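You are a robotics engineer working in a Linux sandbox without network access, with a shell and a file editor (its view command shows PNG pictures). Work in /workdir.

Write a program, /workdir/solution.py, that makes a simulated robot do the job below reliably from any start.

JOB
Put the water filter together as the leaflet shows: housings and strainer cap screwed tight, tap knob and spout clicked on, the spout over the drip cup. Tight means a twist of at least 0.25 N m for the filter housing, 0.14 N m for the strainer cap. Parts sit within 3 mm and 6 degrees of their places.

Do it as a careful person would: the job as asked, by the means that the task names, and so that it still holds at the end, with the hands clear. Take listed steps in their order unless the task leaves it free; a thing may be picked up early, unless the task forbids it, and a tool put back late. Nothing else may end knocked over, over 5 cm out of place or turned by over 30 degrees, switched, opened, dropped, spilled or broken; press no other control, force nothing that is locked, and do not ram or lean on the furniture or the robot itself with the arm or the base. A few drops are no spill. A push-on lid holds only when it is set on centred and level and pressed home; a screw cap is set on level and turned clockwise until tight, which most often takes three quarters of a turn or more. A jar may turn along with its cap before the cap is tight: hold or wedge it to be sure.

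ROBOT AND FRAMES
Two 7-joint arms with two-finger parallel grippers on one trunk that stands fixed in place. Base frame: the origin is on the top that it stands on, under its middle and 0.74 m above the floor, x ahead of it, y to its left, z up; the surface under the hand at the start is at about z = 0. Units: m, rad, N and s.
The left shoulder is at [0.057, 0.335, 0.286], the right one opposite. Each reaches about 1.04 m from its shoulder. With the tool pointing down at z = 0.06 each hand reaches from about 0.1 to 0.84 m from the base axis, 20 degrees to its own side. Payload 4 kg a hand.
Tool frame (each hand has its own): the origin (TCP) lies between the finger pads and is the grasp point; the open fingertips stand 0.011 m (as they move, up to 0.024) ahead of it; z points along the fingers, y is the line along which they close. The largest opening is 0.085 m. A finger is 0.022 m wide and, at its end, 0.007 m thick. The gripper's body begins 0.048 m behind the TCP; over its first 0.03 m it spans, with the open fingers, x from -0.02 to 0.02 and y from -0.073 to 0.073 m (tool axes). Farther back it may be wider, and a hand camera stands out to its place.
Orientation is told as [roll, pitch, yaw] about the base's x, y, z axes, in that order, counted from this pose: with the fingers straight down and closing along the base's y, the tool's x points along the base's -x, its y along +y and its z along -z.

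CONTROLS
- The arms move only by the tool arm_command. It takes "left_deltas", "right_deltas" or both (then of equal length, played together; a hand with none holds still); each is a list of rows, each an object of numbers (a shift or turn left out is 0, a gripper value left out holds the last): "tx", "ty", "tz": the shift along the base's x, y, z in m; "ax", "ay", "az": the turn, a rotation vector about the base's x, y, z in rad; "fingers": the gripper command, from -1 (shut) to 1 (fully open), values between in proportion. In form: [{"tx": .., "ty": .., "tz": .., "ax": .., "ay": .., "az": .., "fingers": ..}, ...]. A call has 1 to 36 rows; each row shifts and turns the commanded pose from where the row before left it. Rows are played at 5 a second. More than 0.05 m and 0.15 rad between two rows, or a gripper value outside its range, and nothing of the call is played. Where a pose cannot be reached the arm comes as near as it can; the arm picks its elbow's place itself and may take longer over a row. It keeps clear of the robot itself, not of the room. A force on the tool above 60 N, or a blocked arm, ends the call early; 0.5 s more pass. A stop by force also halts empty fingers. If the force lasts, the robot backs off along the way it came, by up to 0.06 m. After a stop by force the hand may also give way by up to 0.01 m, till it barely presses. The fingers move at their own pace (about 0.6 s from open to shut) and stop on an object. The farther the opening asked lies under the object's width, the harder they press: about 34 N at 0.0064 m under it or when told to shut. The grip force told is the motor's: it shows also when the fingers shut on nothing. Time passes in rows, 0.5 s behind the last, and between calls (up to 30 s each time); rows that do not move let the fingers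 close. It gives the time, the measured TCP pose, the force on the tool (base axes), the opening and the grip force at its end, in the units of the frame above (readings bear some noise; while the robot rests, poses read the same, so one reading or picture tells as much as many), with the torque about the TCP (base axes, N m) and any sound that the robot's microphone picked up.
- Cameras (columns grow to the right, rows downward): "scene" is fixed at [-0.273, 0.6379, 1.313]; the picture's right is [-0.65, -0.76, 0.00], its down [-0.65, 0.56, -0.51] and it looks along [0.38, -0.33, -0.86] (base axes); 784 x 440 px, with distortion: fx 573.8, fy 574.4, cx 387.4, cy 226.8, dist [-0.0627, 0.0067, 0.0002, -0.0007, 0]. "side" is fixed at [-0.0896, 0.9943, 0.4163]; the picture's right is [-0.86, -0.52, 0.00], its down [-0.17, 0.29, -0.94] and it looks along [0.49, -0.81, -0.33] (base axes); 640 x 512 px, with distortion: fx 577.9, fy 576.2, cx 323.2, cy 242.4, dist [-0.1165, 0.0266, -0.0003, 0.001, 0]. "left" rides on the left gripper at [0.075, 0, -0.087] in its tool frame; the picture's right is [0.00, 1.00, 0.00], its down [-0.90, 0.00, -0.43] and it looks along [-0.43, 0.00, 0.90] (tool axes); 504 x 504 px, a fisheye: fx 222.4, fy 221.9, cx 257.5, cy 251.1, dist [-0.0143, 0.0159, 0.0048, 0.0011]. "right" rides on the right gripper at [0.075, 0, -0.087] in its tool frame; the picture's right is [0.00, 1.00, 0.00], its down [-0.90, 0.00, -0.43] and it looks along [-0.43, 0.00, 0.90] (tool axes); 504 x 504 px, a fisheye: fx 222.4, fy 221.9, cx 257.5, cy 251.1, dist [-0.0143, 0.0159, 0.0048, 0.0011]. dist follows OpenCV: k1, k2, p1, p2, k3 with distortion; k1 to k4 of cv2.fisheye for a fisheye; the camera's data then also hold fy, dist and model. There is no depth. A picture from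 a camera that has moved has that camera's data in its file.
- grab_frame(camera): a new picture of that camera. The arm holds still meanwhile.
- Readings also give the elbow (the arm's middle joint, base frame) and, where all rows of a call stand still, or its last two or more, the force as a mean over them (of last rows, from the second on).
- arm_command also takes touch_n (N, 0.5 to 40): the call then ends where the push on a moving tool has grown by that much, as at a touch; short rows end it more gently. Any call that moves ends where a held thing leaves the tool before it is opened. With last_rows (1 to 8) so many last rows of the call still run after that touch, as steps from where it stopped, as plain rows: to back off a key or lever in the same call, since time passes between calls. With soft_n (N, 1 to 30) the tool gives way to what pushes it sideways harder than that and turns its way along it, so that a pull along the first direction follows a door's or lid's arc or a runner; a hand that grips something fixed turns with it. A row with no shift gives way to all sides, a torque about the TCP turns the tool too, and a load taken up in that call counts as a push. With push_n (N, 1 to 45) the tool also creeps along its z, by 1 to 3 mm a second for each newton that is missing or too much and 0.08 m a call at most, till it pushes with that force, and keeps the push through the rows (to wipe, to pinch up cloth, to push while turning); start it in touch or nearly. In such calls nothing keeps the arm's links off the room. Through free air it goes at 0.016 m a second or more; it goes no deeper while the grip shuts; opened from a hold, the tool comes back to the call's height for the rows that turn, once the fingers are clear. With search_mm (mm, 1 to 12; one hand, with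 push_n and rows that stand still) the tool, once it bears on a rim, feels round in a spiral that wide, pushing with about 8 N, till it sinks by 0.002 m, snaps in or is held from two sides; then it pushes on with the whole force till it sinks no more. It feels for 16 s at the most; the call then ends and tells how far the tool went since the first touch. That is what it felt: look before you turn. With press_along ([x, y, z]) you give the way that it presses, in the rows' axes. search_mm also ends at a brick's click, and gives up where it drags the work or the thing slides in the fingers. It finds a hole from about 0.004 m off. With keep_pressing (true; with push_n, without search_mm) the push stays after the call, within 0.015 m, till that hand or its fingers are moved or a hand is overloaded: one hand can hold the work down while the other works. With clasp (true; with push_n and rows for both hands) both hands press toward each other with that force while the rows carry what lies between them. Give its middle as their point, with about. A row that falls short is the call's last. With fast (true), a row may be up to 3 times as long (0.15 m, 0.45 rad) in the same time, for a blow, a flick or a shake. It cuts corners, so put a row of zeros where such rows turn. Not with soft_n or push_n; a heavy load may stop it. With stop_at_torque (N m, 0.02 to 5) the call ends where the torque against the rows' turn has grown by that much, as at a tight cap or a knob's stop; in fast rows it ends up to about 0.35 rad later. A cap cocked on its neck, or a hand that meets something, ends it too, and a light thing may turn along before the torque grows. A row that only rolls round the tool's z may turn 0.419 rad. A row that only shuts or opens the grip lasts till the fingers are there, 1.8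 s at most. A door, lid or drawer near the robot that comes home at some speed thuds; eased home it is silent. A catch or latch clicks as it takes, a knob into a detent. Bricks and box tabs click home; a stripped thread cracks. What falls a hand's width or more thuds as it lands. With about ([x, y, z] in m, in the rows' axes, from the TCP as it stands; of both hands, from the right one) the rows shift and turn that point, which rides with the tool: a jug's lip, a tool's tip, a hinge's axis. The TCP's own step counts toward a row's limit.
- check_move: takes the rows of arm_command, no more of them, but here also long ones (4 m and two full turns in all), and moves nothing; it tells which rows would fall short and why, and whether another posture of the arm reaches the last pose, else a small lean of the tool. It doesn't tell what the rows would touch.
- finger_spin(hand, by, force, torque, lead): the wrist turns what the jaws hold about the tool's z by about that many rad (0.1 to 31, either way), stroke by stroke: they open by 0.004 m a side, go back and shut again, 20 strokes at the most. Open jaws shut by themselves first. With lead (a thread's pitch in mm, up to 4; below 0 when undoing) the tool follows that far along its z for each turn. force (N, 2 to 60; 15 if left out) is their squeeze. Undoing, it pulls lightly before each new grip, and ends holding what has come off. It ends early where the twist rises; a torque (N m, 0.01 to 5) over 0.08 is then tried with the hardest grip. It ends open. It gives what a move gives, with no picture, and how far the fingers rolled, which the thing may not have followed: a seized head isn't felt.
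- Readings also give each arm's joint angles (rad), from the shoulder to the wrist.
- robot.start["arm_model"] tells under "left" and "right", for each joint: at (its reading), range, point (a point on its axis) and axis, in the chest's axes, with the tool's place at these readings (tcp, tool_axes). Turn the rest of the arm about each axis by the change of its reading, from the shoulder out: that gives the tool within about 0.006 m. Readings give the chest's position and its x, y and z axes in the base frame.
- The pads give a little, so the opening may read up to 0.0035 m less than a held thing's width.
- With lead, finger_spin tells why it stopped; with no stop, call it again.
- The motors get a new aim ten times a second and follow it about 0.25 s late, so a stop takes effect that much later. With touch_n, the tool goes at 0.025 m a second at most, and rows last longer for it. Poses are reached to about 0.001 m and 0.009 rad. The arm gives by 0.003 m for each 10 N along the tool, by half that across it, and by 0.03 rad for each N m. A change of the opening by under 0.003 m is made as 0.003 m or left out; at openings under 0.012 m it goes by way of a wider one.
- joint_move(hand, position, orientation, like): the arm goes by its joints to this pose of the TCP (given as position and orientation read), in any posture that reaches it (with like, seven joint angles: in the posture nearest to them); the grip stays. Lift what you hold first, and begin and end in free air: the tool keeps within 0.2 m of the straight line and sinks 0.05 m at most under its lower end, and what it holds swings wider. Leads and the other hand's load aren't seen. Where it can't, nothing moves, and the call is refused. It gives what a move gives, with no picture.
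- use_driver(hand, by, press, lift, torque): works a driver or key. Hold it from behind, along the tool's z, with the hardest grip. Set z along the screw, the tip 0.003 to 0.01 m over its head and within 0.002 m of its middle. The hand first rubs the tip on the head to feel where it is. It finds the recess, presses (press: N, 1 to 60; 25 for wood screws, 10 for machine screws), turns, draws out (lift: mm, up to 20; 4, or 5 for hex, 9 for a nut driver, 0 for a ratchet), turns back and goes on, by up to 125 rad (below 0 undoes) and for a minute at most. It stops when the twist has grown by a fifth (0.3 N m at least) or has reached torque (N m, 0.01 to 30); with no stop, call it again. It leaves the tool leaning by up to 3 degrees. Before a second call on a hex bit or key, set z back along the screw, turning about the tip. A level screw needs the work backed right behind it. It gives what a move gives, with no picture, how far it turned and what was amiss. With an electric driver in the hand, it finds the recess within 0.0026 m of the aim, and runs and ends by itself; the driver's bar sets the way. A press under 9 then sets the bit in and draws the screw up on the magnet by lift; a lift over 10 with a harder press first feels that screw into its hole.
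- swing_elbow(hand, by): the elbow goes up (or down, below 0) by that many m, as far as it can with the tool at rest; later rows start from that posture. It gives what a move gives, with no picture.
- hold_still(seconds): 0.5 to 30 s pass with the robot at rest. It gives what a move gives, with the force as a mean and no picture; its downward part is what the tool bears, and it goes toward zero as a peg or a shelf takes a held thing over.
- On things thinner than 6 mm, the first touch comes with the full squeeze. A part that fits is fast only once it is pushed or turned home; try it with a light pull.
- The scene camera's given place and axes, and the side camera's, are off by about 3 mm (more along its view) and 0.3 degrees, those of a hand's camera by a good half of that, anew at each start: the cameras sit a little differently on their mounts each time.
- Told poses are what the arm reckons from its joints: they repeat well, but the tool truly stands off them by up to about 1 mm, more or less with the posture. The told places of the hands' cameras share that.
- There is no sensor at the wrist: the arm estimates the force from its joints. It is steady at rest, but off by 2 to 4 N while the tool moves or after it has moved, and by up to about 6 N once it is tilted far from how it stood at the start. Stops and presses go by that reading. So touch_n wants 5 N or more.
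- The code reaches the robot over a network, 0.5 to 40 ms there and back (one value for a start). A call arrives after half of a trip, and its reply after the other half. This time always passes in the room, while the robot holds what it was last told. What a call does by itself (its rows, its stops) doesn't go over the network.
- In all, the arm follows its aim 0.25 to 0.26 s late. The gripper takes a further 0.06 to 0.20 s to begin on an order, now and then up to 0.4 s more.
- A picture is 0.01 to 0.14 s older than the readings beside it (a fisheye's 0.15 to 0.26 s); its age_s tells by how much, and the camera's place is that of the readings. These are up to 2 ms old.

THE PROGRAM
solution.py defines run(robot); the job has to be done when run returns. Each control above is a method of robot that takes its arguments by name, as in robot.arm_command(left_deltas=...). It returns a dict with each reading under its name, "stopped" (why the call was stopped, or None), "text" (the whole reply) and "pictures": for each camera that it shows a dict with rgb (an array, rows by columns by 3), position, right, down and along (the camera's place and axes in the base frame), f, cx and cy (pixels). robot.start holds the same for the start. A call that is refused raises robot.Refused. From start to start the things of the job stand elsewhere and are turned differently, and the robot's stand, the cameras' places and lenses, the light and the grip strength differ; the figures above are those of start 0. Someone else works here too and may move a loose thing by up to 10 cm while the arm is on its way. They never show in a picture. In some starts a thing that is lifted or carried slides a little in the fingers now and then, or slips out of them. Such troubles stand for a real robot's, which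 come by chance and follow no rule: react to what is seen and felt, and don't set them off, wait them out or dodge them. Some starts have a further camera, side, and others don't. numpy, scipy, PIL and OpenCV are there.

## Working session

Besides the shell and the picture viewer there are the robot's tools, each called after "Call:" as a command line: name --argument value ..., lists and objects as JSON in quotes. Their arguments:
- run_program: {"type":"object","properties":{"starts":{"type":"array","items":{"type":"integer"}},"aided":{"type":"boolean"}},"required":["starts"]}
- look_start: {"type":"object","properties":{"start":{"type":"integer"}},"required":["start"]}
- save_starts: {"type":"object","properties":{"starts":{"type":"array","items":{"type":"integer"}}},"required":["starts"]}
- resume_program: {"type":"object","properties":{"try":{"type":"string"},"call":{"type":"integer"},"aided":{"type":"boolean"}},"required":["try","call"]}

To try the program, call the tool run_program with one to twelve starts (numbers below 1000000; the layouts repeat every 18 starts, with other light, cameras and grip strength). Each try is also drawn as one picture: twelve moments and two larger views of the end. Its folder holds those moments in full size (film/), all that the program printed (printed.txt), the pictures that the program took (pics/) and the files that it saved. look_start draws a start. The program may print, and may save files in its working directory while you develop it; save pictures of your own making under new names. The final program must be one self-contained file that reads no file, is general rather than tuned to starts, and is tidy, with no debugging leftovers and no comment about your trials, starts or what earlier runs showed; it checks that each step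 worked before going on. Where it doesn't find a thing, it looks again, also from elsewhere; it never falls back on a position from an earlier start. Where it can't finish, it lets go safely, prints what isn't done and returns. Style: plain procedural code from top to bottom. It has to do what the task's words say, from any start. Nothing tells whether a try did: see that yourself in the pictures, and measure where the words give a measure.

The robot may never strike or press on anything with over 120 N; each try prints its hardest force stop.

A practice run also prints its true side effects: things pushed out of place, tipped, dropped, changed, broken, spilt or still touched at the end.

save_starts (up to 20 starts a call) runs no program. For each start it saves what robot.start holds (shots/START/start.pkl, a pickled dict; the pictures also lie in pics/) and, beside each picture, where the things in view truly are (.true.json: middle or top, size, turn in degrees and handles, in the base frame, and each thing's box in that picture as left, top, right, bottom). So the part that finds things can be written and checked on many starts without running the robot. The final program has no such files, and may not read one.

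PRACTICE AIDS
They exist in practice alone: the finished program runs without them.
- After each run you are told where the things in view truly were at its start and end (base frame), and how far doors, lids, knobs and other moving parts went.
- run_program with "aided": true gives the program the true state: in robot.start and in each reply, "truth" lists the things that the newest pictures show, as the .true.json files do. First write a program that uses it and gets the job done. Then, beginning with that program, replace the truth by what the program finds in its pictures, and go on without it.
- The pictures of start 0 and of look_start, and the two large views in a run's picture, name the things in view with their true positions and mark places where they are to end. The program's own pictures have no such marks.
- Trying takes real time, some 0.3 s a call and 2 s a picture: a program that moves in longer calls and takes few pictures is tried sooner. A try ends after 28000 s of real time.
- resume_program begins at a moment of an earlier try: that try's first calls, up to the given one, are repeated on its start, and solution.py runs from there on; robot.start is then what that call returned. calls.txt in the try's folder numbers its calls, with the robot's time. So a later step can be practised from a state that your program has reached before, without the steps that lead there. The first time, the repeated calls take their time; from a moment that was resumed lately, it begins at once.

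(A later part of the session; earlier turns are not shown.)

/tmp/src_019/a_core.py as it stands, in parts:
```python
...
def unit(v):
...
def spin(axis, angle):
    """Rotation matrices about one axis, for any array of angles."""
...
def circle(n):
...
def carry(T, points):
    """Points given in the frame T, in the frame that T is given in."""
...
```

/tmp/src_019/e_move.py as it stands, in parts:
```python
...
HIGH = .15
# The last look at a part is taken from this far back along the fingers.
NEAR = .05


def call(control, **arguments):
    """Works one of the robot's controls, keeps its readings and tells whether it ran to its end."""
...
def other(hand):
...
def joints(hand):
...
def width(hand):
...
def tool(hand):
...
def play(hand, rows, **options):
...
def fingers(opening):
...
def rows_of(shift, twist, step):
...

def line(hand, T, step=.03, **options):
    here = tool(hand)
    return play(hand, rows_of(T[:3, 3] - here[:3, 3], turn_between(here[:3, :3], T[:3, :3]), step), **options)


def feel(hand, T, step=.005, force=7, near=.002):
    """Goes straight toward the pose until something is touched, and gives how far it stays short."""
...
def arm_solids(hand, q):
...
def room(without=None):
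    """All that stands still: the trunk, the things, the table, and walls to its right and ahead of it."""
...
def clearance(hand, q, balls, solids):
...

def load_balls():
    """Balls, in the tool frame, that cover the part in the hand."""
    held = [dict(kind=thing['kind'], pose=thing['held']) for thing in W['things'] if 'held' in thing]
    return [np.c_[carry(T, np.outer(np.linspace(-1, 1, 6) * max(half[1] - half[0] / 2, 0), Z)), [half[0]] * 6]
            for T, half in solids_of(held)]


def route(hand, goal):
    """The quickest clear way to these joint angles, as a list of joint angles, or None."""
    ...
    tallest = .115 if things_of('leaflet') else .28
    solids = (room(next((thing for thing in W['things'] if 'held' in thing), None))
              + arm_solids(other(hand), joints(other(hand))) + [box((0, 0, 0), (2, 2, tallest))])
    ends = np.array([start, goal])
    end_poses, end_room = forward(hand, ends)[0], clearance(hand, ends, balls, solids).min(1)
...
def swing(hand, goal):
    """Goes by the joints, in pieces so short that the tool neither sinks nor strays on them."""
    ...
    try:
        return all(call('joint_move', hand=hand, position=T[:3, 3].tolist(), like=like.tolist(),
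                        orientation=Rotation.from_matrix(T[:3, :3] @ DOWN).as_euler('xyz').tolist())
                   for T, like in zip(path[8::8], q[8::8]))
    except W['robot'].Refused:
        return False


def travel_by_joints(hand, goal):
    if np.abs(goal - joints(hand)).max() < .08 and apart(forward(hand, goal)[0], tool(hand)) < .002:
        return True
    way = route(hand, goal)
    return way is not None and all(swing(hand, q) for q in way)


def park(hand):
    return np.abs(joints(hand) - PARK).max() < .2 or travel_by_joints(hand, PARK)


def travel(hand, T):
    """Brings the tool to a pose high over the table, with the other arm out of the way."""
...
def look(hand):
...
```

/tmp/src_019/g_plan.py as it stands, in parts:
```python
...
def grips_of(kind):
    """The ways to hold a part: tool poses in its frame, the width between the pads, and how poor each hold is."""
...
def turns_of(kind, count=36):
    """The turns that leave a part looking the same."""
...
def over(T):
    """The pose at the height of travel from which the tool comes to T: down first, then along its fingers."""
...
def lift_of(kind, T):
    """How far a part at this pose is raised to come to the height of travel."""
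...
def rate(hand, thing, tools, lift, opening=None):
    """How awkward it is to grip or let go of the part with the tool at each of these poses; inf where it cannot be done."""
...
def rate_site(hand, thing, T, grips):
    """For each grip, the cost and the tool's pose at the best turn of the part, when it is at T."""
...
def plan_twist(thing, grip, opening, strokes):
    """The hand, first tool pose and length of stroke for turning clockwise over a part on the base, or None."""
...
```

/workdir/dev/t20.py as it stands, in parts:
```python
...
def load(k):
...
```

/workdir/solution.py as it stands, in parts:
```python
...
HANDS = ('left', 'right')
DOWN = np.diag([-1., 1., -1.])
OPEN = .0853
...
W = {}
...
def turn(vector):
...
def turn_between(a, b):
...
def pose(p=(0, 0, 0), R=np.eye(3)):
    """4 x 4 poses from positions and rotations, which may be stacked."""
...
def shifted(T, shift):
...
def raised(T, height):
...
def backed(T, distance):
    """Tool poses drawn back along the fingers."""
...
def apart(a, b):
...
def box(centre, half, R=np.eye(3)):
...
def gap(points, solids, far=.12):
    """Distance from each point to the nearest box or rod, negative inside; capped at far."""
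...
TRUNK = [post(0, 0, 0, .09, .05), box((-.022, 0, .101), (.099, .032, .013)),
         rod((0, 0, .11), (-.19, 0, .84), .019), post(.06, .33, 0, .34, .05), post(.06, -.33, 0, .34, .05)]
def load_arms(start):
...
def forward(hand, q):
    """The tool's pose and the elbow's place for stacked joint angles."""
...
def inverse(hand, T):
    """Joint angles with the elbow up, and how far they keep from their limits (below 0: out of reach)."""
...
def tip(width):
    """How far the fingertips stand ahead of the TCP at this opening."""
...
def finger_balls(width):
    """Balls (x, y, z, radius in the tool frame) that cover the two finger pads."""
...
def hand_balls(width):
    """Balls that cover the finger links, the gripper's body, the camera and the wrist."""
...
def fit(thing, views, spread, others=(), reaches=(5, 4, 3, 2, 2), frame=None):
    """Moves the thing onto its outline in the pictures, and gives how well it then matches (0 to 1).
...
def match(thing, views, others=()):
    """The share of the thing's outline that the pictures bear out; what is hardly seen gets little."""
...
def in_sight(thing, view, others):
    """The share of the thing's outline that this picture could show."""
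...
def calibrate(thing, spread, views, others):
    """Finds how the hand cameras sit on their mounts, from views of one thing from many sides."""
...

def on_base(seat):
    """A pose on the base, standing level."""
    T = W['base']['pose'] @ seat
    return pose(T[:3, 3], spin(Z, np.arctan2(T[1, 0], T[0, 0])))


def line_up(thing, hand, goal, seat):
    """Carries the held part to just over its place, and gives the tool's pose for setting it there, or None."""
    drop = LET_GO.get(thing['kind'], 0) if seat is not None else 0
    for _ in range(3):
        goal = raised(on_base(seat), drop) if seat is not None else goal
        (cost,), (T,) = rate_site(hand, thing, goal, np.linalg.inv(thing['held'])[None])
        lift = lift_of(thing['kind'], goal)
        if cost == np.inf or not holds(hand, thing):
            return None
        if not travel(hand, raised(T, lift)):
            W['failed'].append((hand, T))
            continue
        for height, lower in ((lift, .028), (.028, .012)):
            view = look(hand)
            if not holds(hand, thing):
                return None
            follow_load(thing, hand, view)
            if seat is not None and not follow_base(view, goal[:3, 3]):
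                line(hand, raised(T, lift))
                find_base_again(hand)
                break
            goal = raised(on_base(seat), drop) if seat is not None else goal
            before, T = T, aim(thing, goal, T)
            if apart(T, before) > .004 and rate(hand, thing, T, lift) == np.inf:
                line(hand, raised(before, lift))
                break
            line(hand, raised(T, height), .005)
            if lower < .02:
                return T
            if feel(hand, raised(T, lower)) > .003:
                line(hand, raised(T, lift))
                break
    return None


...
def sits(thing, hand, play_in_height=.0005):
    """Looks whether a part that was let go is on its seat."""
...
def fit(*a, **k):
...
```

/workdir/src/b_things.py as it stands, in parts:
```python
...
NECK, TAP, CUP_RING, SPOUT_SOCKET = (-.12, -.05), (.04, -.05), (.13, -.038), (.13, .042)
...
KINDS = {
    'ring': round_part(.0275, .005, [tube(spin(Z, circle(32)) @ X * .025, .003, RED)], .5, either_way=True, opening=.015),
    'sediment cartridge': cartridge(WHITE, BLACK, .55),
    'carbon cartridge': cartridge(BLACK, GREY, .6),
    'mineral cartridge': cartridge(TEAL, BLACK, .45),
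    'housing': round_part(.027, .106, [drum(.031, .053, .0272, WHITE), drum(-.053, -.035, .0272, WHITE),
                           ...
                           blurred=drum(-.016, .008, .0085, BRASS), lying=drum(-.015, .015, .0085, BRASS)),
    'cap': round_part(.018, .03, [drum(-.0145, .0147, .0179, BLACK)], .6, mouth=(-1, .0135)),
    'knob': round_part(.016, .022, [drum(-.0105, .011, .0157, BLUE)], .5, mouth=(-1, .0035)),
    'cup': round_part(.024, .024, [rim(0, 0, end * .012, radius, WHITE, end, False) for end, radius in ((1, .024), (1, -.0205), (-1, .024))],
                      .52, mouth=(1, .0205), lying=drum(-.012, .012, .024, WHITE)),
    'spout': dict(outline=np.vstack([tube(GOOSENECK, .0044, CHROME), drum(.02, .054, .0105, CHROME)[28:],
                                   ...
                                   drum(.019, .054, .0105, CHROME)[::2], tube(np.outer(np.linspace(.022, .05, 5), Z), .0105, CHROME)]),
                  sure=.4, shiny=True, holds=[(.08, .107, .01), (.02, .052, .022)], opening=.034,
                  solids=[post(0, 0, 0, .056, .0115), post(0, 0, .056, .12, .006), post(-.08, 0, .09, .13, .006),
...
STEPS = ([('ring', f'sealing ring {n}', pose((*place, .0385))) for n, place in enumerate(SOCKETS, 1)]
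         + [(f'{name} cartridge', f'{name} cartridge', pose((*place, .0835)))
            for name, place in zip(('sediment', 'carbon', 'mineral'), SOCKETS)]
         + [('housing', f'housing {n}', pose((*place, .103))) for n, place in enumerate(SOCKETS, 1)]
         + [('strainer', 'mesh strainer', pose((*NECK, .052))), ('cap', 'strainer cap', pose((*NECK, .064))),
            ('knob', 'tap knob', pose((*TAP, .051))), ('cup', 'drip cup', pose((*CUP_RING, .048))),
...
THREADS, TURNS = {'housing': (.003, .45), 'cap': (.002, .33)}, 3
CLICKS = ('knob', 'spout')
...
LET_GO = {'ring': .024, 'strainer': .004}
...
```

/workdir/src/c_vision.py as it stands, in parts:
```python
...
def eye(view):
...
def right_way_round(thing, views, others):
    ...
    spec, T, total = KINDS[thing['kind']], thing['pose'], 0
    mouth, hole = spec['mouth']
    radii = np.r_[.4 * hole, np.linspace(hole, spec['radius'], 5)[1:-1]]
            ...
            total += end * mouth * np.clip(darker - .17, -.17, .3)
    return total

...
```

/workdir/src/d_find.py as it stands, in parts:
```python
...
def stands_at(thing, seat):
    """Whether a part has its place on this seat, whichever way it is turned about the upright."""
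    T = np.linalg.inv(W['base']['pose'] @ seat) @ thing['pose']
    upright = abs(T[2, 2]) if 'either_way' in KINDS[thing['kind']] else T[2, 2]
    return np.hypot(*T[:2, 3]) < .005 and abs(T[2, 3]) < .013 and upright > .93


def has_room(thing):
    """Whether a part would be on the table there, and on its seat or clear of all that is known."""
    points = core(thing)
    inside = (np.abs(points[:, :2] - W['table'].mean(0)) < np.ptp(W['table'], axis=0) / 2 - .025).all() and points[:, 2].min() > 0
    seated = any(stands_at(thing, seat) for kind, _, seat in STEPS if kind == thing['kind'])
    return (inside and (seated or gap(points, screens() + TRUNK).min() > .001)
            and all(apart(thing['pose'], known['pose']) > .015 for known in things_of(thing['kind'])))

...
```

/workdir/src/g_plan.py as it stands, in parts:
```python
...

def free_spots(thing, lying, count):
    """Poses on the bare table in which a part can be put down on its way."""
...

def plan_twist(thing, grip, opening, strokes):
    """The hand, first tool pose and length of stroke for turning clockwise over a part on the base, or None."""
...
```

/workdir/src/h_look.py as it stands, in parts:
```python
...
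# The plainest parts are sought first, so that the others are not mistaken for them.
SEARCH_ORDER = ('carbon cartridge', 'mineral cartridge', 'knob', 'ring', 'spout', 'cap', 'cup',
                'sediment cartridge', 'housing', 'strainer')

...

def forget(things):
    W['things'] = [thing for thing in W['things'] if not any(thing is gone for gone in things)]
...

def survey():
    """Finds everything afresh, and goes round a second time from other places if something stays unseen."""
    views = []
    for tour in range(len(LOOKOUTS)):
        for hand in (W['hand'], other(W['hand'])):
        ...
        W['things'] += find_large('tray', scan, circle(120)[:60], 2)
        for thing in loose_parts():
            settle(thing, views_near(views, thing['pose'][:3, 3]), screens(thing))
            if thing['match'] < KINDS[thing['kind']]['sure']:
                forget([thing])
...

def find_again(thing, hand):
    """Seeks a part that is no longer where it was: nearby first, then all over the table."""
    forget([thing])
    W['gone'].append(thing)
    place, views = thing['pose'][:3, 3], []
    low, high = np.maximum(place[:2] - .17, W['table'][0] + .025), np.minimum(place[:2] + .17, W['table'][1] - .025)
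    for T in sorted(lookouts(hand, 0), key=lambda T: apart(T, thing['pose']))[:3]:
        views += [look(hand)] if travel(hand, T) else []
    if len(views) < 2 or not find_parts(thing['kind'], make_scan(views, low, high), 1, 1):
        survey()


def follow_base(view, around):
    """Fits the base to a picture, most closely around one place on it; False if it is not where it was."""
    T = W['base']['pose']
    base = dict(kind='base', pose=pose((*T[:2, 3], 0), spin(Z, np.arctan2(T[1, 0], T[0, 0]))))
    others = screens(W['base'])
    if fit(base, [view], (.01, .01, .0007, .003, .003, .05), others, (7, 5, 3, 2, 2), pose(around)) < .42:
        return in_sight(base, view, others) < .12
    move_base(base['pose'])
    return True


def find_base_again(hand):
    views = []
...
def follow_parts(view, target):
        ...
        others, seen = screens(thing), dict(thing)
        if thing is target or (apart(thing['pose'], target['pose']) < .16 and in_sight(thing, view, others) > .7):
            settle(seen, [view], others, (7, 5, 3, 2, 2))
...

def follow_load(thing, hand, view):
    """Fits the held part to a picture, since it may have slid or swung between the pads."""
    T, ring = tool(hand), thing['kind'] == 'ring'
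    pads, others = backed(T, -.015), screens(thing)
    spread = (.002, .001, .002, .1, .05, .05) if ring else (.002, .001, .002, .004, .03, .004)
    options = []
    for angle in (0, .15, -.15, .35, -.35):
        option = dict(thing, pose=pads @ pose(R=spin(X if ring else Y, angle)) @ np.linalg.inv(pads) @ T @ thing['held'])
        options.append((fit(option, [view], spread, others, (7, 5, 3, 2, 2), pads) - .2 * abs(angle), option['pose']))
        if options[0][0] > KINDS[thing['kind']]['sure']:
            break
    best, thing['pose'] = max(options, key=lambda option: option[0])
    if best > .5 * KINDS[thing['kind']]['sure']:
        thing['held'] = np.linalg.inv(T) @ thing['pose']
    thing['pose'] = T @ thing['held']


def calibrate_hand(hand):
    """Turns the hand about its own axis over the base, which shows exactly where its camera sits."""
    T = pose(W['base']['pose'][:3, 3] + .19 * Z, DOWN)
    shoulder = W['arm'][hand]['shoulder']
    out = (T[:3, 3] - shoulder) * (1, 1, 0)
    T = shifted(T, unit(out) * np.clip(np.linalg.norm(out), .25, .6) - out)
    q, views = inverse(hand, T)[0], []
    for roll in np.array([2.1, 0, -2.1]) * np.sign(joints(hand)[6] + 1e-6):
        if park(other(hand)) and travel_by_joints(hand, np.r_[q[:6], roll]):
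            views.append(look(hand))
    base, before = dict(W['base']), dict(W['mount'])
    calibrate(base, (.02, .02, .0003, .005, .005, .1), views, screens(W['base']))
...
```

```bash
cd /workdir; python - <<'EOF'
p='src/c_vision.py'; s=open(p).read()
a=s.index("    mouth, hole = spec['mouth']"); b=s.index("    return total")
s=s[:a]+"""    mouth, hole, least = spec['mouth']
    radii = np.array([.4 * hole, .6 * hole + .4 * spec['radius']])
    for view, end in itertools.product(views, (1, -1)):
        face = carry(T, radii[:, None, None] * (spin(Z, circle(12)) @ X) + end * spec['half'] * Z)
        camera = eye(view)[:3, 3]
        colours, clear = sample(view, face)
        shown = (clear.min(0) > .99) & unhidden(face[1], camera, others)
        if end * T[:3, 2] @ unit(camera - face[0, 0]) > .35 and shown.sum() > 6:
            inner, outer = np.median(colours[:, shown, 2], axis=1)
            total += end * mouth * np.clip(np.log(outer / inner) / least - 1, -1, 1)
"""+s[b:]
open(p,'w').write(s)
p='src/b_things.py'; s=open(p).read()
s=s.replace("mouth=(-1, .0135)","mouth=(-1, .0135, .33)").replace("mouth=(-1, .0035)","mouth=(-1, .0035, .2)").replace("mouth=(1, .0205)","mouth=(1, .0205, .13)")
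open(p,'w').write(s)
EOF
python dev/t22.py | grep -v "knob.* tilt 0"
```

```text
cap 0 tilt 0 m0.83 [0.6  0.63 1.   0.2  0.19] [1. 1.]
cap 1 tilt 89 m0.66 [0.39 0.   0.   0.   0.  ] [0 0]
cap 4 tilt 90 m0.80 [ 0.   -0.63 -0.22  0.   -0.61] [0 0]
cap 5 tilt 180 m0.74 [-1. -1. -1. -1. -1.] [-1. -1.]
cap 6 tilt 90 m0.79 [0.   0.   0.   0.   0.45] [0 0]
cap 7 tilt 180 m0.69 [-1. -1. -1. -1. -1.] [-1. -1.]
cap 9 tilt 0 m0.86 [1.   0.88 0.98 0.75 0.8 ] [1.   0.98]
cap 10 tilt 0 m0.54 [0.89 0.97 1.   0.   0.81] [1. 1.]
cap 11 tilt 0 m0.88 [1.   1.   0.92 0.91 1.  ] [1. 1.]
cap 13 tilt 0 m0.91 [0.76 0.82 0.98 1.   0.51] [0.89 0.91]
cap 14 tilt 0 m0.81 [1.   1.   1.   1.   0.95] [1. 0.]
knob 0 tilt 90 m0.77 [0.   0.88 0.   0.   0.72] [0.23 1.  ]
knob 6 tilt 90 m0.82 [0. 0. 1. 0. 0.] [0.81 0.  ]
knob 7 tilt 90 m0.74 [0 0 0 0 0] [0.  0.4]
knob 11 tilt 90 m0.60 [ 0.  0.  0.  0. -1.] [0 0]
knob 13 tilt 180 m0.81 [-1.   -1.   -1.   -1.   -0.48] [-1. -1.]
knob 14 tilt 180 m0.69 [-1.   -1.   -1.   -1.   -0.53] [-0.5 -1. ]
cup 0 tilt 0 m0.78 [1. 1. 1. 1. 0.] [1. 1.]
cup 1 tilt 0 m0.86 [1. 1. 1. 1. 1.] [1. 0.]
cup 3 tilt 90 m0.39 [ 0.    0.    0.   -0.49  0.  ] [0 0]
cup 4 tilt 180 m0.45 [-1. -1. -1. -1. -1.] [-1. -1.]
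cup 5 tilt 0 m0.71 [1. 1. 1. 1. 1.] [1. 1.]
cup 6 tilt 0 m0.75 [1.   1.   1.   0.   0.37] [1. 1.]
cup 7 tilt 20 m0.63 [1. 1. 1. 1. 1.] [0. 1.]
cup 9 tilt 90 m0.77 [ 0.    0.   -0.37  0.    1.  ] [-1.  0.]
cup 10 tilt 12 m0.57 [1.   1.   0.46 0.62 1.  ] [0. 1.]
cup 11 tilt 0 m0.70 [1. 1. 1. 1. 0.] [1. 1.]
cup 13 tilt 90 m0.69 [0.   0.67 0.   1.   0.  ] [0 0]
cup 14 tilt 180 m0.43 [-1. -1. -1. -1. -1.] [-0.91 -1.  ]
```

```bash
cd /workdir; python - <<'EOF'
def sub(p, a, b, n=1):
    s=open(p).read(); assert s.count(a)>=1, (p,a); open(p,'w').write(s.replace(a,b) if n==0 else s.replace(a,b,n))

# ---- d_find
sub('src/d_find.py', '''    """Whether a part has its place on this seat, whichever way it is turned about the upright."""
    T = np.linalg.inv(W['base']['pose'] @ seat) @ thing['pose']
    upright = abs(T[2, 2]) if 'either_way' in KINDS[thing['kind']] else T[2, 2]
    return np.hypot(*T[:2, 3]) < .005 and abs(T[2, 3]) < .013 and upright > .93
''','''    """Whether a part stands on this seat, however it is turned."""
    T = np.linalg.inv(W['base']['pose'] @ seat) @ thing['pose']
    return np.hypot(*T[:2, 3]) < .005 and abs(T[2, 3]) < .013 and abs(T[2, 2]) > .93
''')

# ---- e_move
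sub('src/e_move.py', '''def line(hand, T, step=.03, **options):
    here = tool(hand)
''','''def line(hand, T, step=.03, told=None, **options):
    """Goes straight to the pose; told is the pose last commanded, for when a load has bent the arm away from it."""
    here = tool(hand) if told is None else told
''')
sub('src/e_move.py', '''    try:
        return all(call('joint_move', hand=hand, position=T[:3, 3].tolist(), like=like.tolist(),
                        orientation=Rotation.from_matrix(T[:3, :3] @ DOWN).as_euler('xyz').tolist())
                   for T, like in zip(path[8::8], q[8::8]))
    except W['robot'].Refused:
        return False


def travel_by_joints(hand, goal):
    if np.abs(goal - joints(hand)).max() < .08 and apart(forward(hand, goal)[0], tool(hand)) < .002:
        return True
    way = route(hand, goal)
    return way is not None and all(swing(hand, q) for q in way)
''','''    return all(call('joint_move', hand=hand, position=T[:3, 3].tolist(), like=like.tolist(),
                    orientation=Rotation.from_matrix(T[:3, :3] @ DOWN).as_euler('xyz').tolist())
               for T, like in zip(path[8::8], q[8::8]))


def travel_by_joints(hand, goal):
    if np.abs(goal - joints(hand)).max() < .08 and apart(forward(hand, goal)[0], tool(hand)) < .002:
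        return True
    for _ in range(2):
        way = route(hand, goal)
        try:
            return way is not None and all(swing(hand, q) for q in way)
        except W['robot'].Refused:
            # A load close to the robot's body has to be drawn clear of it first.
            if tool(hand)[0, 3] > .3 or not line(hand, shifted(tool(hand), (.06, 0, .04))):
                break
    return False
''')

# ---- g_plan
s=open('src/g_plan.py').read()
a=s.index('def free_spots'); b=s.index('def plan_twist')
s=s[:a]+'''def on_base(seat):
    """A pose on the base, which is taken to stand level."""
    T = W['base']['pose']
    return pose((T @ seat)[:3, 3], spin(Z, np.arctan2(T[1, 0], T[0, 0])) @ seat[:3, :3])


def free_spots(thing, lying, count):
    """Poses in which a part can be put down on its way: on the bare table, or for an upright spout loosely in its socket."""
    spec = KINDS[thing['kind']]
    if thing['kind'] == 'spout' and not lying:
        spots = [on_base(pose((*SPOUT_SOCKET, .0375), spin(Z, yaw))) for yaw in circle(12)]
        others = solids_of([t for t in W['things'] if t is not thing and t is not W['base']])
        return [T for T in spots if gap(core(dict(thing, pose=T)), others).min() > .02]
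    x, y = np.meshgrid(np.arange(.12, W['table'][1, 0] - .1, .02), np.arange(W['table'][0, 1] + .15, W['table'][1, 1] - .07, .02))
    places = np.stack([x, y, np.full_like(x, .005)], -1).reshape(-1, 3)
    solids = TRUNK + solids_of([t for t in W['things'] if t is not thing])
    reach = np.abs([np.linalg.norm((places - W['arm'][hand]['shoulder'])[:, :2], axis=1) - .46 for hand in HANDS])
    merit = gap(places, solids, .08) - (.2 * np.maximum(0, reach - .18) + .02 * reach).sum(0)
    stances = [pose(spec['half'] * Z)] if not lying else pose(spec['radius'] * Z, spin(Z, circle(6)) @ spin(Y, np.pi / 2))
    if thing['kind'] == 'spout':
        stances = stances_of('spout')[1][::8] @ pose((.02, 0, -.07))
    spots = []
    for _ in range(count):
        place = places[merit.argmax()] * (1, 1, 0)
        merit[np.linalg.norm(places - place, axis=1) < .1] = -9
        spots += [shifted(stance, place) for stance in stances]
    return [T for T in spots if gap(core(dict(thing, pose=T)) * (1, 1, 0) + .005 * Z, solids).min() > spec['radius'] + .02]


def can_shift(thing, way, solids):
    """Whether a part can go this way from where it rests without running into anything."""
    room_left = gap(core(thing) + np.linspace(0, 1, 9)[:, None, None] * way, solids).min(1)
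    return room_left.min() > min(room_left[0], KINDS[thing['kind']]['radius']) - .004


def plan_move(thing, goal):
    """The cost, hand, tool pose and width for picking a part up, and the spot to put it down on first, if it needs one."""
    kind = thing['kind']
    grips, widths, poor = grips_of(kind)
    poor = np.array([poor + .25 * (hand != W['hand']) for hand in HANDS])

    def rated(T):
        return [np.array(column) for column in zip(*[rate_site(hand, thing, T, grips) for hand in HANDS])]

    picks, tools = rated(thing['pose'])
    if not np.isfinite(picks.min()) or not can_shift(thing, .12 * Z, screens(thing)):
        return None
    ends = rated(raised(goal, LET_GO.get(kind, 0)))[0] + 7 * (1 + grips[:, 2, 2]) * (kind in CLICKS)
    spots, first = [None], np.zeros(ends.shape, int)
    for lying in (False, True)[:1 + (kind != 'ring')]:
        if (poor + picks + ends).min() < 3.5 + 2.5 * lying:
            break
        for spot in free_spots(thing, lying, 3 if lying else 5):
            there = rated(spot)[0]
            by_spot = there + (poor + there + ends).min() + .5
            first[by_spot < ends], ends = len(spots), np.minimum(ends, by_spot)
            spots.append(spot)
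    cost = poor + picks + ends
    best = np.unravel_index(cost.argmin(), cost.shape)
    return (cost[best], HANDS[best[0]], tools[best], widths[best[1]], spots[first[best]]) if np.isfinite(cost[best]) else None


def plan_drag(thing):
    """The hand, its pose on top of a low part and the way to draw that part to where fingers fit around it, or None."""
    spec, lying = KINDS[thing['kind']], abs(thing['pose'][2, 2]) < .7
    if thing['kind'] == 'ring' or (spec['half'] > .02 and not lying):
        return None
    top = raised(thing['pose'] @ pose(.037 * Z * (thing['kind'] == 'spout')), spec['radius' if lying else 'half'] + .004)[:3, 3]
    leans = [np.eye(3)] + [turn(lean * axis) for lean in (.3, .6) for axis in spin(Z, circle(8)) @ X]
    tools = backed(pose(top, np.vstack([lean @ spin(Z, circle(24)) @ DOWN for lean in leans])), tip(0))
    grips, options = grips_of(thing['kind'])[0], []
    for way in DRAG * spin(Z, circle(12)) @ X:
        moved = dict(thing, pose=shifted(thing['pose'], way))
        if on_table(moved) and can_shift(thing, way, room(thing)):
            gripping = min(rate_site(hand, thing, moved['pose'], grips)[0].min() for hand in HANDS)
            for hand in HANDS:
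                cost = np.max([rate(hand, thing, shifted(tools, part * way), .04, .001) for part in (0, .5, 1)], 0)
                cost += min(gripping, 9) - 20 * gap(core(moved), screens(thing) + TRUNK).min()
                options.append((cost.min(), hand, tools[cost.argmin()], way))
    cost, *plan = min(options, key=lambda option: option[0], default=[np.inf])
    return plan if np.isfinite(cost) else None


'''+s[b:]
open('src/g_plan.py','w').write(s)
sub('src/e_move.py', '''NEAR = .05
''','''NEAR = .05
# A part that has no room for the fingers is drawn this far at a time.
DRAG = .045
''')
sub('src/b_things.py', "sure=.4, shiny=True,", "radius=.011, half=.068, sure=.4, shiny=True,")
sub('src/d_find.py', '''def has_room(thing):
    """Whether a part would be on the table there, and on its seat or clear of all that is known."""
    points = core(thing)
    inside = (np.abs(points[:, :2] - W['table'].mean(0)) < np.ptp(W['table'], axis=0) / 2 - .025).all() and points[:, 2].min() > 0
    seated = any(stands_at(thing, seat) for kind, _, seat in STEPS if kind == thing['kind'])
    return (inside and (seated or gap(points, screens() + TRUNK).min() > .001)
''','''def on_table(thing):
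    points = core(thing)
    return (np.abs(points[:, :2] - W['table'].mean(0)) < np.ptp(W['table'], axis=0) / 2 - .025).all() and points[:, 2].min() > 0


def has_room(thing):
    """Whether a part would be on the table there, and on its seat or clear of all that is known."""
    seated = any(stands_at(thing, seat) for kind, _, seat in STEPS if kind == thing['kind'])
    return (on_table(thing) and (seated or gap(core(thing), screens() + TRUNK).min() > .001)
''')

# ---- h_look
sub('src/h_look.py', """'spout', 'cap', 'cup',
                'sediment cartridge', 'housing', 'strainer')""", """'cap', 'spout',
                'sediment cartridge', 'housing', 'cup', 'strainer')""")
sub('src/h_look.py', '''def forget(things):''','''def look_around(hand, place):
    """Pictures of one place from three sides, taken by turning the hand about its own axis as low over it as is safe."""
    shoulder = W['arm'][hand]['shoulder'] * (1, 1, 0)
    out = place * (1, 1, 0) - shoulder
    balls = np.vstack([finger_balls(OPEN), hand_balls(OPEN), *load_balls()])
    for height in (.2, .26, .33):
        q = inverse(hand, pose(shoulder + unit(out) * np.clip(np.linalg.norm(out), .27, .6) + height * Z, DOWN))[0]
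        goals = np.array([np.r_[q[:6], roll * np.sign(joints(hand)[6] + 1e-6)] for roll in (2.1, 0, -2.1)])
        if clearance(hand, goals, balls, room(load())).min() > .02:
            return [look(hand) for goal in goals if park(other(hand)) and travel_by_joints(hand, goal)]
    return []


def forget(things):''')
sub('src/e_move.py', '''def load_balls():
    """Balls, in the tool frame, that cover the part in the hand."""
    held = [dict(kind=thing['kind'], pose=thing['held']) for thing in W['things'] if 'held' in thing]
''','''def load():
    return next((thing for thing in W['things'] if 'held' in thing), None)


def load_balls():
    """Balls, in the tool frame, that cover the part in the hand."""
    held = [dict(kind=load()['kind'], pose=load()['held'])] if load() else []
''')
sub('src/e_move.py', '''    solids = (room(next((thing for thing in W['things'] if 'held' in thing), None))
              + arm_solids(other(hand), joints(other(hand))) + [box((0, 0, 0), (2, 2, tallest))])
''','''    solids = room(load()) + arm_solids(other(hand), joints(other(hand))) + [box((0, 0, 0), (2, 2, tallest))]
''')
sub('src/h_look.py', '''def survey():
    """Finds everything afresh, and goes round a second time from other places if something stays unseen."""
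    views = []
''','''def sits(thing, views):
    """Whether the pictures show a part on its seat and the right way up, as far as they can show it."""
    seen, others = dict(thing), screens(thing)
    views = [view for view in views_near(views, middle(thing)) if in_sight(thing, view, others) > .3]
    if not views:
        return True
    share = fit(seen, views, (.002, .002, .001, .005, .005, .005), others) / KINDS[thing['kind']]['sure']
    flipped = 'mouth' in KINDS[thing['kind']] and right_way_round(seen, views, others) < 0
    return share > .6 and apart(seen['pose'], thing['pose']) < .005 and not flipped


def check_seats(views):
    """Forgets the parts that only rested on their seats and are no longer there."""
    forget([thing for thing in W['things'] if 'seat' in thing and 'fast' not in thing and not sits(thing, views)])


def survey(views=()):
    """Finds everything afresh, and goes round a second time from other places if something stays unseen."""
    views = list(views)
''')
sub('src/h_look.py', '''        for thing in loose_parts():
            settle(thing, views_near(views, thing['pose'][:3, 3]), screens(thing))
''','''        check_seats(views)
        for thing in loose_parts():
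            settle(thing, views_near(views, middle(thing)), screens(thing))
''')
s=open('src/h_look.py').read()
a=s.index('def find_again'); b=s.index('def find_base_again')
s=s[:a]+'''def find_again(thing, hand):
    """Seeks a part that is no longer where it was: nearby first, then all over the table."""
    forget([thing])
    place = middle(thing)
    low, high = np.maximum(place[:2] - .17, W['table'][0] + .025), np.minimum(place[:2] + .17, W['table'][1] - .025)
    views = look_around(hand, place)
    if len(views) < 2 or not find_parts(thing['kind'], make_scan(views, low, high), 1, 1):
        survey(views)


def follow_base(view, around, least=.42):
    """Fits the base to a picture, most closely around one place on it; False if it is not where it was."""
    base = dict(kind='base', pose=on_base(np.eye(4)))
    base['pose'][2, 3], others = 0, screens(W['base'])
    if fit(base, [view], (.01, .01, .0007, .003, .003, .05), others, (7, 5, 3, 2, 2), pose(around)) < least:
        return in_sight(base, view, others) < .12
    move_base(base['pose'])
    return True


'''+s[b:]
a=s.index('def follow_load')
s=s[:a]+'''def follow_load(thing, hand, view):
    """Fits the held part to a picture, since it may have slid or swung between the pads."""
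    T, ring = tool(hand), thing['kind'] == 'ring'
    pads, others = backed(T, -.015), screens(thing)
    turns = {'ring': (.1, .05, .05), 'spout': (.03, .03, .05)}.get(thing['kind'], (.004, .03, .004))
    options = []
    for angle in (0, .15, -.15, .35, -.35):
        option = dict(thing, pose=pads @ pose(R=spin(X if ring else Y, angle)) @ np.linalg.inv(pads) @ T @ thing['held'])
        options.append((fit(option, [view], (.002, .001, .002, *turns), others, (7, 5, 3, 2, 2), pads) - .2 * abs(angle), option['pose']))
        if options[0][0] > KINDS[thing['kind']]['sure']:
            break
    best, thing['pose'] = max(options, key=lambda option: option[0])
    if best > .5 * KINDS[thing['kind']]['sure']:
        thing['held'] = np.linalg.inv(T) @ thing['pose']
    thing['pose'] = T @ thing['held']


def calibrate_hand(hand):
    """Looks at the base from all round, once for each hand, which shows exactly where its camera sits."""
    if hand in W['calibrated']:
        return
    views, base, before = look_around(hand, W['base']['pose'][:3, 3]), dict(W['base']), dict(W['mount'])
    calibrate(base, (.02, .02, .0003, .005, .005, .1), views, screens(W['base']))
    if len(views) == 3 and match(base, views, screens(W['base'])) > .3:
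        W['calibrated'].add(hand)
    else:
        W['mount'] = before
'''
s=s.replace("if thing is target or (apart(thing['pose'], target['pose']) < .16 and in_sight(thing, view, others) > .7):","if thing is target or (apart(thing['pose'], target['pose']) < .16 and in_sight(thing, view, others) > .7):")
open('src/h_look.py','w').write(s)
EOF
cat > src/j_job.py <<'EOF'
# ---------------------------------------------------------------- handling parts

def holds(hand, thing):
    return width(hand) > thing['across'] - .004


def rise(hand):
    line(hand, raised(tool(hand), max(0, HIGH + .024 - tool(hand)[2, 3])))


def withdraw(hand):
    """Draws the open hand back along its fingers and up."""
    T = tool(hand)
    feel(hand, backed(T, .02), force=12)
    line(hand, backed(T, NEAR))
    line(hand, over(T))


def sink(hand, height):
    """Lowers the tool gently until it bears, at most to this height."""
    feel(hand, raised(tool(hand), height - tool(hand)[2, 3]), .002, 6, .006)


def press(hand, force, **options):
    """Presses straight down, and tells whether a click was heard."""
    play(hand, [{}] * 6, push_n=force, press_along=[0, 0, -1], **options)
    return any(sound in str(W['now'].get('heard')) for sound in ('snap', 'click'))


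def approach(thing, hand, T, opening=None):
    """Brings the fingers to a part, looking at it on the way; False if that has to be planned anew."""
    calibrate_hand(hand)
    grip, start = np.linalg.inv(thing['pose']) @ T, thing['pose']
    if not travel(hand, over(T)):
        W['failed'].append((hand, T))
        return False
    W['hand'] = hand
    play(hand, fingers(opening or KINDS[thing['kind']]['opening']))
    for back in (NEAR, 0)[int(apart(over(T), backed(T, NEAR)) < .04):]:
        gone = follow_parts(look(hand), thing)
        T = thing['pose'] @ grip
        changed = thing['pose'][:3, 2] @ start[:3, 2] < .99 or apart(thing['pose'], start) > .015
        if gone or changed or rate(hand, thing, T, .04, opening) > 9:
            rise(hand)
            if gone:
                W['gone'].append(gone)
                find_again(gone, hand)
            return False
        if back == 0:
            line(hand, backed(T, NEAR), .005)
        if feel(hand, backed(T, back)) > .0025:
            W['failed'].append((hand, T))
            withdraw(hand)
            return False
    return True


def drag(thing):
    """Draws a part out of a tight spot, with the shut fingertips on top of it; False if there is no way to."""
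    plan = plan_drag(thing)
    if plan is None:
        return False
    hand, T, way = plan
    if approach(thing, hand, T, .001):
        sink(hand, tool(hand)[2, 3] - .012)
        play(hand, rows_of(way, 0 * Z, .004), push_n=6, press_along=[0, 0, -1])
        feel(hand, raised(tool(hand), .02), force=12)
        withdraw(hand)
        find_again(thing, hand)
    return True


def pick(thing, hand, T, across):
    """Grips a part and lifts it to the height of travel."""
    nominal = np.linalg.inv(T) @ thing['pose']
    if not approach(thing, hand, T):
        return False
    thing['across'], thing['taken from'], T = across, thing['pose'], tool(hand)
    play(hand, fingers(across - .01))
    if holds(hand, thing) and width(hand) < across + .004:
        thing['held'] = np.linalg.inv(T) @ thing['pose']
        thing['held'][1, 3] = nominal[1, 3]
        if feel(hand, raised(T, .025), force=12) < .003 or not holds(hand, thing):
            line(hand, raised(T, lift_of(thing['kind'], thing['pose'])), .02)
            thing.pop('askew', None)
            return True
        line(hand, T, .005)
        del thing['held']
        if thing['kind'] in CLICKS and any(stands_at(thing, seat) for kind, _, seat in STEPS if kind == thing['kind']):
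            thing['fast'] = True
    W['failed'].append((hand, T))
    play(hand, fingers(KINDS[thing['kind']]['opening']))
    withdraw(hand)
    return False


def aim(thing, goal, near):
    """The tool's pose that brings the held part to the goal, turned as little as may be from the pose near."""
    options = goal @ turns_of(thing['kind'], 180) @ np.linalg.inv(thing['held'])
    return options[(options[:, :3, :3] * near[:3, :3]).sum((1, 2)).argmax()]


def line_up(thing, hand, goal, seat):
    """Carries the held part to just over its goal, or its seat if it has one, and gives the tool's pose for it there, or None."""
    for attempt in range(3):
        goal = goal if seat is None else on_base(seat)
        (cost,), (T,) = rate_site(hand, thing, goal, np.linalg.inv(thing['held'])[None])
        lift = lift_of(thing['kind'], goal)
        if cost == np.inf or not holds(hand, thing):
            return None
        if not travel(hand, raised(T, lift)):
            W['failed'].append((hand, T))
            continue
        for height, lower in ((lift, .028), (.028, .012)):
            view = look(hand)
            if not holds(hand, thing):
                return None
            follow_load(thing, hand, view)
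            if seat is not None and not follow_base(view, goal[:3, 3], .25 if attempt else .42):
                line(hand, raised(T, lift))
                find_base_again(hand)
                break
            goal = goal if seat is None else on_base(seat)
            before, T = T, aim(thing, goal, T)
            if apart(T, before) > .004 and rate(hand, thing, T, lift) == np.inf:
                line(hand, raised(before, lift))
                break
            line(hand, raised(T, height), .005)
            if lower < .02:
                return T
            if feel(hand, raised(T, lower)) > .003:
                line(hand, raised(T, lift))
                break
    return None


def set_down(hand, T, beyond, search):
    """Lowers the held part from just over T until it bears, feeling for its hole if told to; whether it went all the way."""
    height = T[2, 3]
    if feel(hand, raised(T, .006), .004) < .002:
        feel(hand, raised(T, -beyond), .002, 6, beyond + .002)
    if search and tool(hand)[2, 3] > height + .003:
        press(hand, 9, search_mm=5)
        sink(hand, height - beyond)
    return tool(hand)[2, 3] < height + .003


def click_home(hand):
    """Presses the held part on, and tells whether it clicked or at least withstands a light pull."""
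    return any(press(hand, force) for force in (24, 32)) or feel(hand, raised(tool(hand), .008), .001, 8) > .004


def put(thing, hand, goal, final=False):
    """Sets the held part down, on its way or for good, and lets go; False if it is still held or was lost."""
    kind, seat, drop = thing['kind'], None, 0
    if final or (kind == 'spout' and goal[2, 2] > .99 and covers(W['base'], goal[:3, 3])):
        drop = LET_GO.get(kind, 0) if final else .003
        seat = np.linalg.inv(on_base(np.eye(4))[:3, :3])
        seat = pose((np.linalg.inv(W['base']['pose']) @ goal)[:3, 3] + drop * Z, seat @ goal[:3, :3])
    for _ in range(3):
        T = line_up(thing, hand, goal, seat)
        if T is None:
            break
        down = set_down(hand, T, .012 if kind == 'ring' else 0 if drop else .004, seat is not None and kind != 'ring')
        clicks = final and kind in CLICKS
        if down and holds(hand, thing) and (not clicks or click_home(hand)):
            thing['pose'] = goal if seat is None else on_base(raised(seat, -drop))
            thing.update({'fast': True} if clicks else {})
            del thing['held']
            play(hand, fingers(KINDS[kind]['opening']))
            withdraw(hand)
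            return True
        feel(hand, raised(tool(hand), .03), force=15)
        line(hand, raised(T, lift_of(kind, goal)))
    return False


def put_aside(thing, hand):
    """Gets rid of a part that could not be fitted in the grip that it has; if it fell, everything is sought anew."""
    spots = [spot for lying in (False, True) for spot in free_spots(thing, lying, 3)] if holds(hand, thing) else []
    if any(holds(hand, thing) and put(thing, hand, spot) for spot in spots + [thing['taken from']]):
        return
    let_go(hand)
    survey(look_around(hand, tool(hand)[:3, 3]))


def let_go(hand):
    """Lowers what the hand still holds until it rests on something, and leaves it there."""
    thing = load()
    if thing and holds(hand, thing):
        feel(hand, raised(tool(hand), .02 - tool(hand)[2, 3]), force=6)
        play(hand, fingers(KINDS[thing['kind']]['opening']))
        withdraw(hand)
    forget([thing])
    rise(hand)


def fetch(kind, seat):
    """Brings a part of this kind to its seat or one stage nearer to it; False if no way to is seen."""
    parts = [thing for thing in loose_parts() if thing['kind'] == kind]
    plans = [(thing, plan_move(thing, on_base(seat))) for thing in parts]
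    plans = [(plan[0], thing, *plan[1:]) for thing, plan in plans if plan]
    if not plans:
        return any(drag(thing) for thing in parts)
    _, thing, hand, T, across, spot = min(plans, key=lambda plan: plan[0])
    if pick(thing, hand, T, across) and not put(thing, hand, on_base(seat) if spot is None else spot, spot is None):
        put_aside(thing, hand)
    return True


# ---------------------------------------------------------------- making parts fast

def come_over(thing, grip, opening, strokes):
    """Brings an open hand upright over a part on the base, and gives the hand, its pose at the part and its stroke, or None."""
    for attempt in range(3):
        plan = plan_twist(thing, grip, opening, strokes)
        if plan is None:
            break
        hand, T, stroke = plan
        calibrate_hand(hand)
        if not travel(hand, over(T)):
            W['failed'].append((hand, T))
            continue
        W['hand'] = hand
        play(hand, fingers(opening))
        view = look(hand)
        if not follow_base(view, thing['pose'][:3, 3], .25 if attempt else .42):
            find_base_again(hand)
            continue
        seen = dict(thing)
        if thing['kind'] in THREADS and fit(seen, [view], (.002, .002, .0005, .003, .003, .003), screens(thing)) < .3:
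            break
        T[:2, 3] = seen['pose'][:2, 3]
        line(hand, over(T), .005)
        return hand, T, stroke
    return None


def press_ring(ring):
    """Pushes a ring down around its socket, with a fingertip on either side and again across; whether it lies flat."""
    plan = come_over(ring, backed(pose(.0025 * Z, DOWN), tip(.049)), .049, [90])
    if plan is None:
        return False
    hand, start, stroke = plan
    short = []
    for T in (start, pose(start[:3, 3], spin(Z, -stroke) @ start[:3, :3])):
        line(hand, raised(T, .03))
        short.append(feel(hand, T, .003, 10))
        line(hand, raised(T, .03))
    rise(hand)
    return max(short) < .003


def height_of_top(hand, about):
    """Feels with the shut fingertips how high the top of the part under the hand is."""
    play(hand, fingers(0))
    feel(hand, raised(tool(hand), about + .01 + tip(0) - tool(hand)[2, 3]))
    sink(hand, about - .004 + tip(0))
    height = tool(hand)[2, 3] - tip(0)
    withdraw(hand)
    return height


def screw(thing):
    """Turns a housing or the cap clockwise, stroke by stroke, and tells whether it is tight."""
    spec, (pitch, tight), turns = KINDS[thing['kind']], THREADS[thing['kind']], thing.get('turns', 0)
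    across, home = 2 * spec['radius'], raised(thing['seat'], -pitch * (TURNS - turns))
    grip = backed(pose((spec['half'] - .018 - pitch * (TURNS - turns)) * Z, DOWN), tip(across))
    plan = come_over(thing, grip, spec['opening'], (160, 125, 90, 60, 40))
    if plan is None:
        return False
    hand, T, stroke = plan
    going, stops, told = feel(hand, raised(T, pitch * (TURNS - turns))) < .003, 0, tool(hand)
    while going and stops < 2 and turns < TURNS + 1.5:
        start = raised(T, pitch * max(0, TURNS - turns))
        line(hand, start, told=told)
        play(hand, fingers(across - .008))
        before, going = tool(hand), abs(width(hand) - across) < .004
        if going:
            sinking = -pitch * np.clip(TURNS - turns, 0, stroke / 2 / np.pi) * Z
            free = play(hand, rows_of(sinking, -stroke * Z, .01), stop_at_torque=tight)
            told = pose(start[:3, 3] + sinking, spin(Z, -stroke) @ start[:3, :3]) if free else tool(hand)
            moved = tool(hand) @ np.linalg.inv(before)
            gained = -turn_between(before[:3, :3], tool(hand)[:3, :3])[2]
            turns, stops = turns + gained / 2 / np.pi, 0 if free else 1 if gained > .6 else stops + 1
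            if gained > 1:
                # The part has swung the hand about the thread's true axis: the next stroke is centred on that.
                R = spin(Z, -gained)[:2, :2]
                T[:2, 3] = np.linalg.solve(np.eye(2) - R, tool(hand)[:2, 3] - R @ before[:2, 3])
        play(hand, fingers(spec['opening']))
    withdraw(hand)
    done = stops >= 2 and abs(turns - TURNS) < .5
    if going and not done:
        # The turns do not add up, so the part's height has to tell how far down its thread it is.
        top = on_base(home)[2, 3] + spec['half']
        left = np.clip((height_of_top(hand, top) - top) / pitch, 0, TURNS)
        done, turns = left < 1, TURNS - left
    thing['turns'] = TURNS if done else min(turns, TURNS)
    thing['seat'] = raised(home, pitch * (TURNS - thing['turns']))
    return done


def finish(thing, step):
    """Presses or screws down a part that stands on its seat, and counts the step as done once it is seen to be."""
    kind, _, seat = STEPS[step]
    thing.setdefault('seat', seat)
    move_base(W['base']['pose'])
    if kind in THREADS and screw(thing):
        thing['fast'] = True
    done = 'fast' in thing or (press_ring(thing) if kind == 'ring' else kind not in THREADS)
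    move_base(W['base']['pose'])
    view = look(W['hand'])
    if not follow_base(view, thing['pose'][:3, 3], .33):
        find_base_again(W['hand'])
    if 'fast' not in thing and not sits(thing, [view]):
        find_again(thing, W['hand'])
    elif done:
        thing['step'] = step


# ---------------------------------------------------------------- the job

def steps_left():
    return sorted(set(range(len(STEPS))) - {thing.get('step') for thing in W['things']})


def advance(step):
    """Does the next thing that a step of the leaflet needs; False if nothing could be tried."""
    kind, _, seat = STEPS[step]
    for thing in things_of(kind):
        upright = thing['pose'][2, 2] > 0 or 'either_way' in KINDS[kind]
        if stands_at(thing, seat) and upright and (kind not in CLICKS or 'fast' in thing):
            finish(thing, step)
            return True
    return fetch(kind, seat)


def assemble():
    """Works through the leaflet, always at the first step that is not done, and looks the filter over at the end."""
    effort, step = np.zeros(len(STEPS)), None
    while steps_left() and effort.max() < 20:
        if step != steps_left()[0]:
            step, W['failed'] = steps_left()[0], []
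        effort[step] += 1
        if not advance(step):
            effort[step] += 5
            survey()
        if not steps_left():
            check_seats(look_around(W['hand'], on_base(pose((*CUP_RING, 0)))[:3, 3]))


def run(robot):
    W.clear()
    W.update(robot=robot, now=robot.start, things=[], gone=[], failed=[], hand='left', calibrated=set(),
             mount={hand: np.eye(4) for hand in HANDS}, table=np.array([(-.1, -.6), (.66, .42)]))
    load_arms(robot.start)
    try:
        for hand in HANDS:
            play(hand, fingers(0) + rows_of(max(0, .33 - tool(hand)[2, 3]) * Z, 0 * Z, .03))
        survey()
        if 'base' in W:
            assemble()
    except robot.Refused as refusal:
        print('The robot refused a move:', refusal)
        let_go(W['hand'])
    for hand in HANDS:
        park(hand)
    left = [STEPS[step][1] for step in steps_left()]
    print('Not fitted: ' + ', '.join(left) if left else 'The water filter is put together.')
EOF
sed -i '/moved = tool(hand) @ np.linalg.inv(before)/d' src/j_job.py
dev/build.sh && python -m pyflakes solution.py 2>&1 | head
```

```text
1675 lines
python3.13: No module named pyflakes
```

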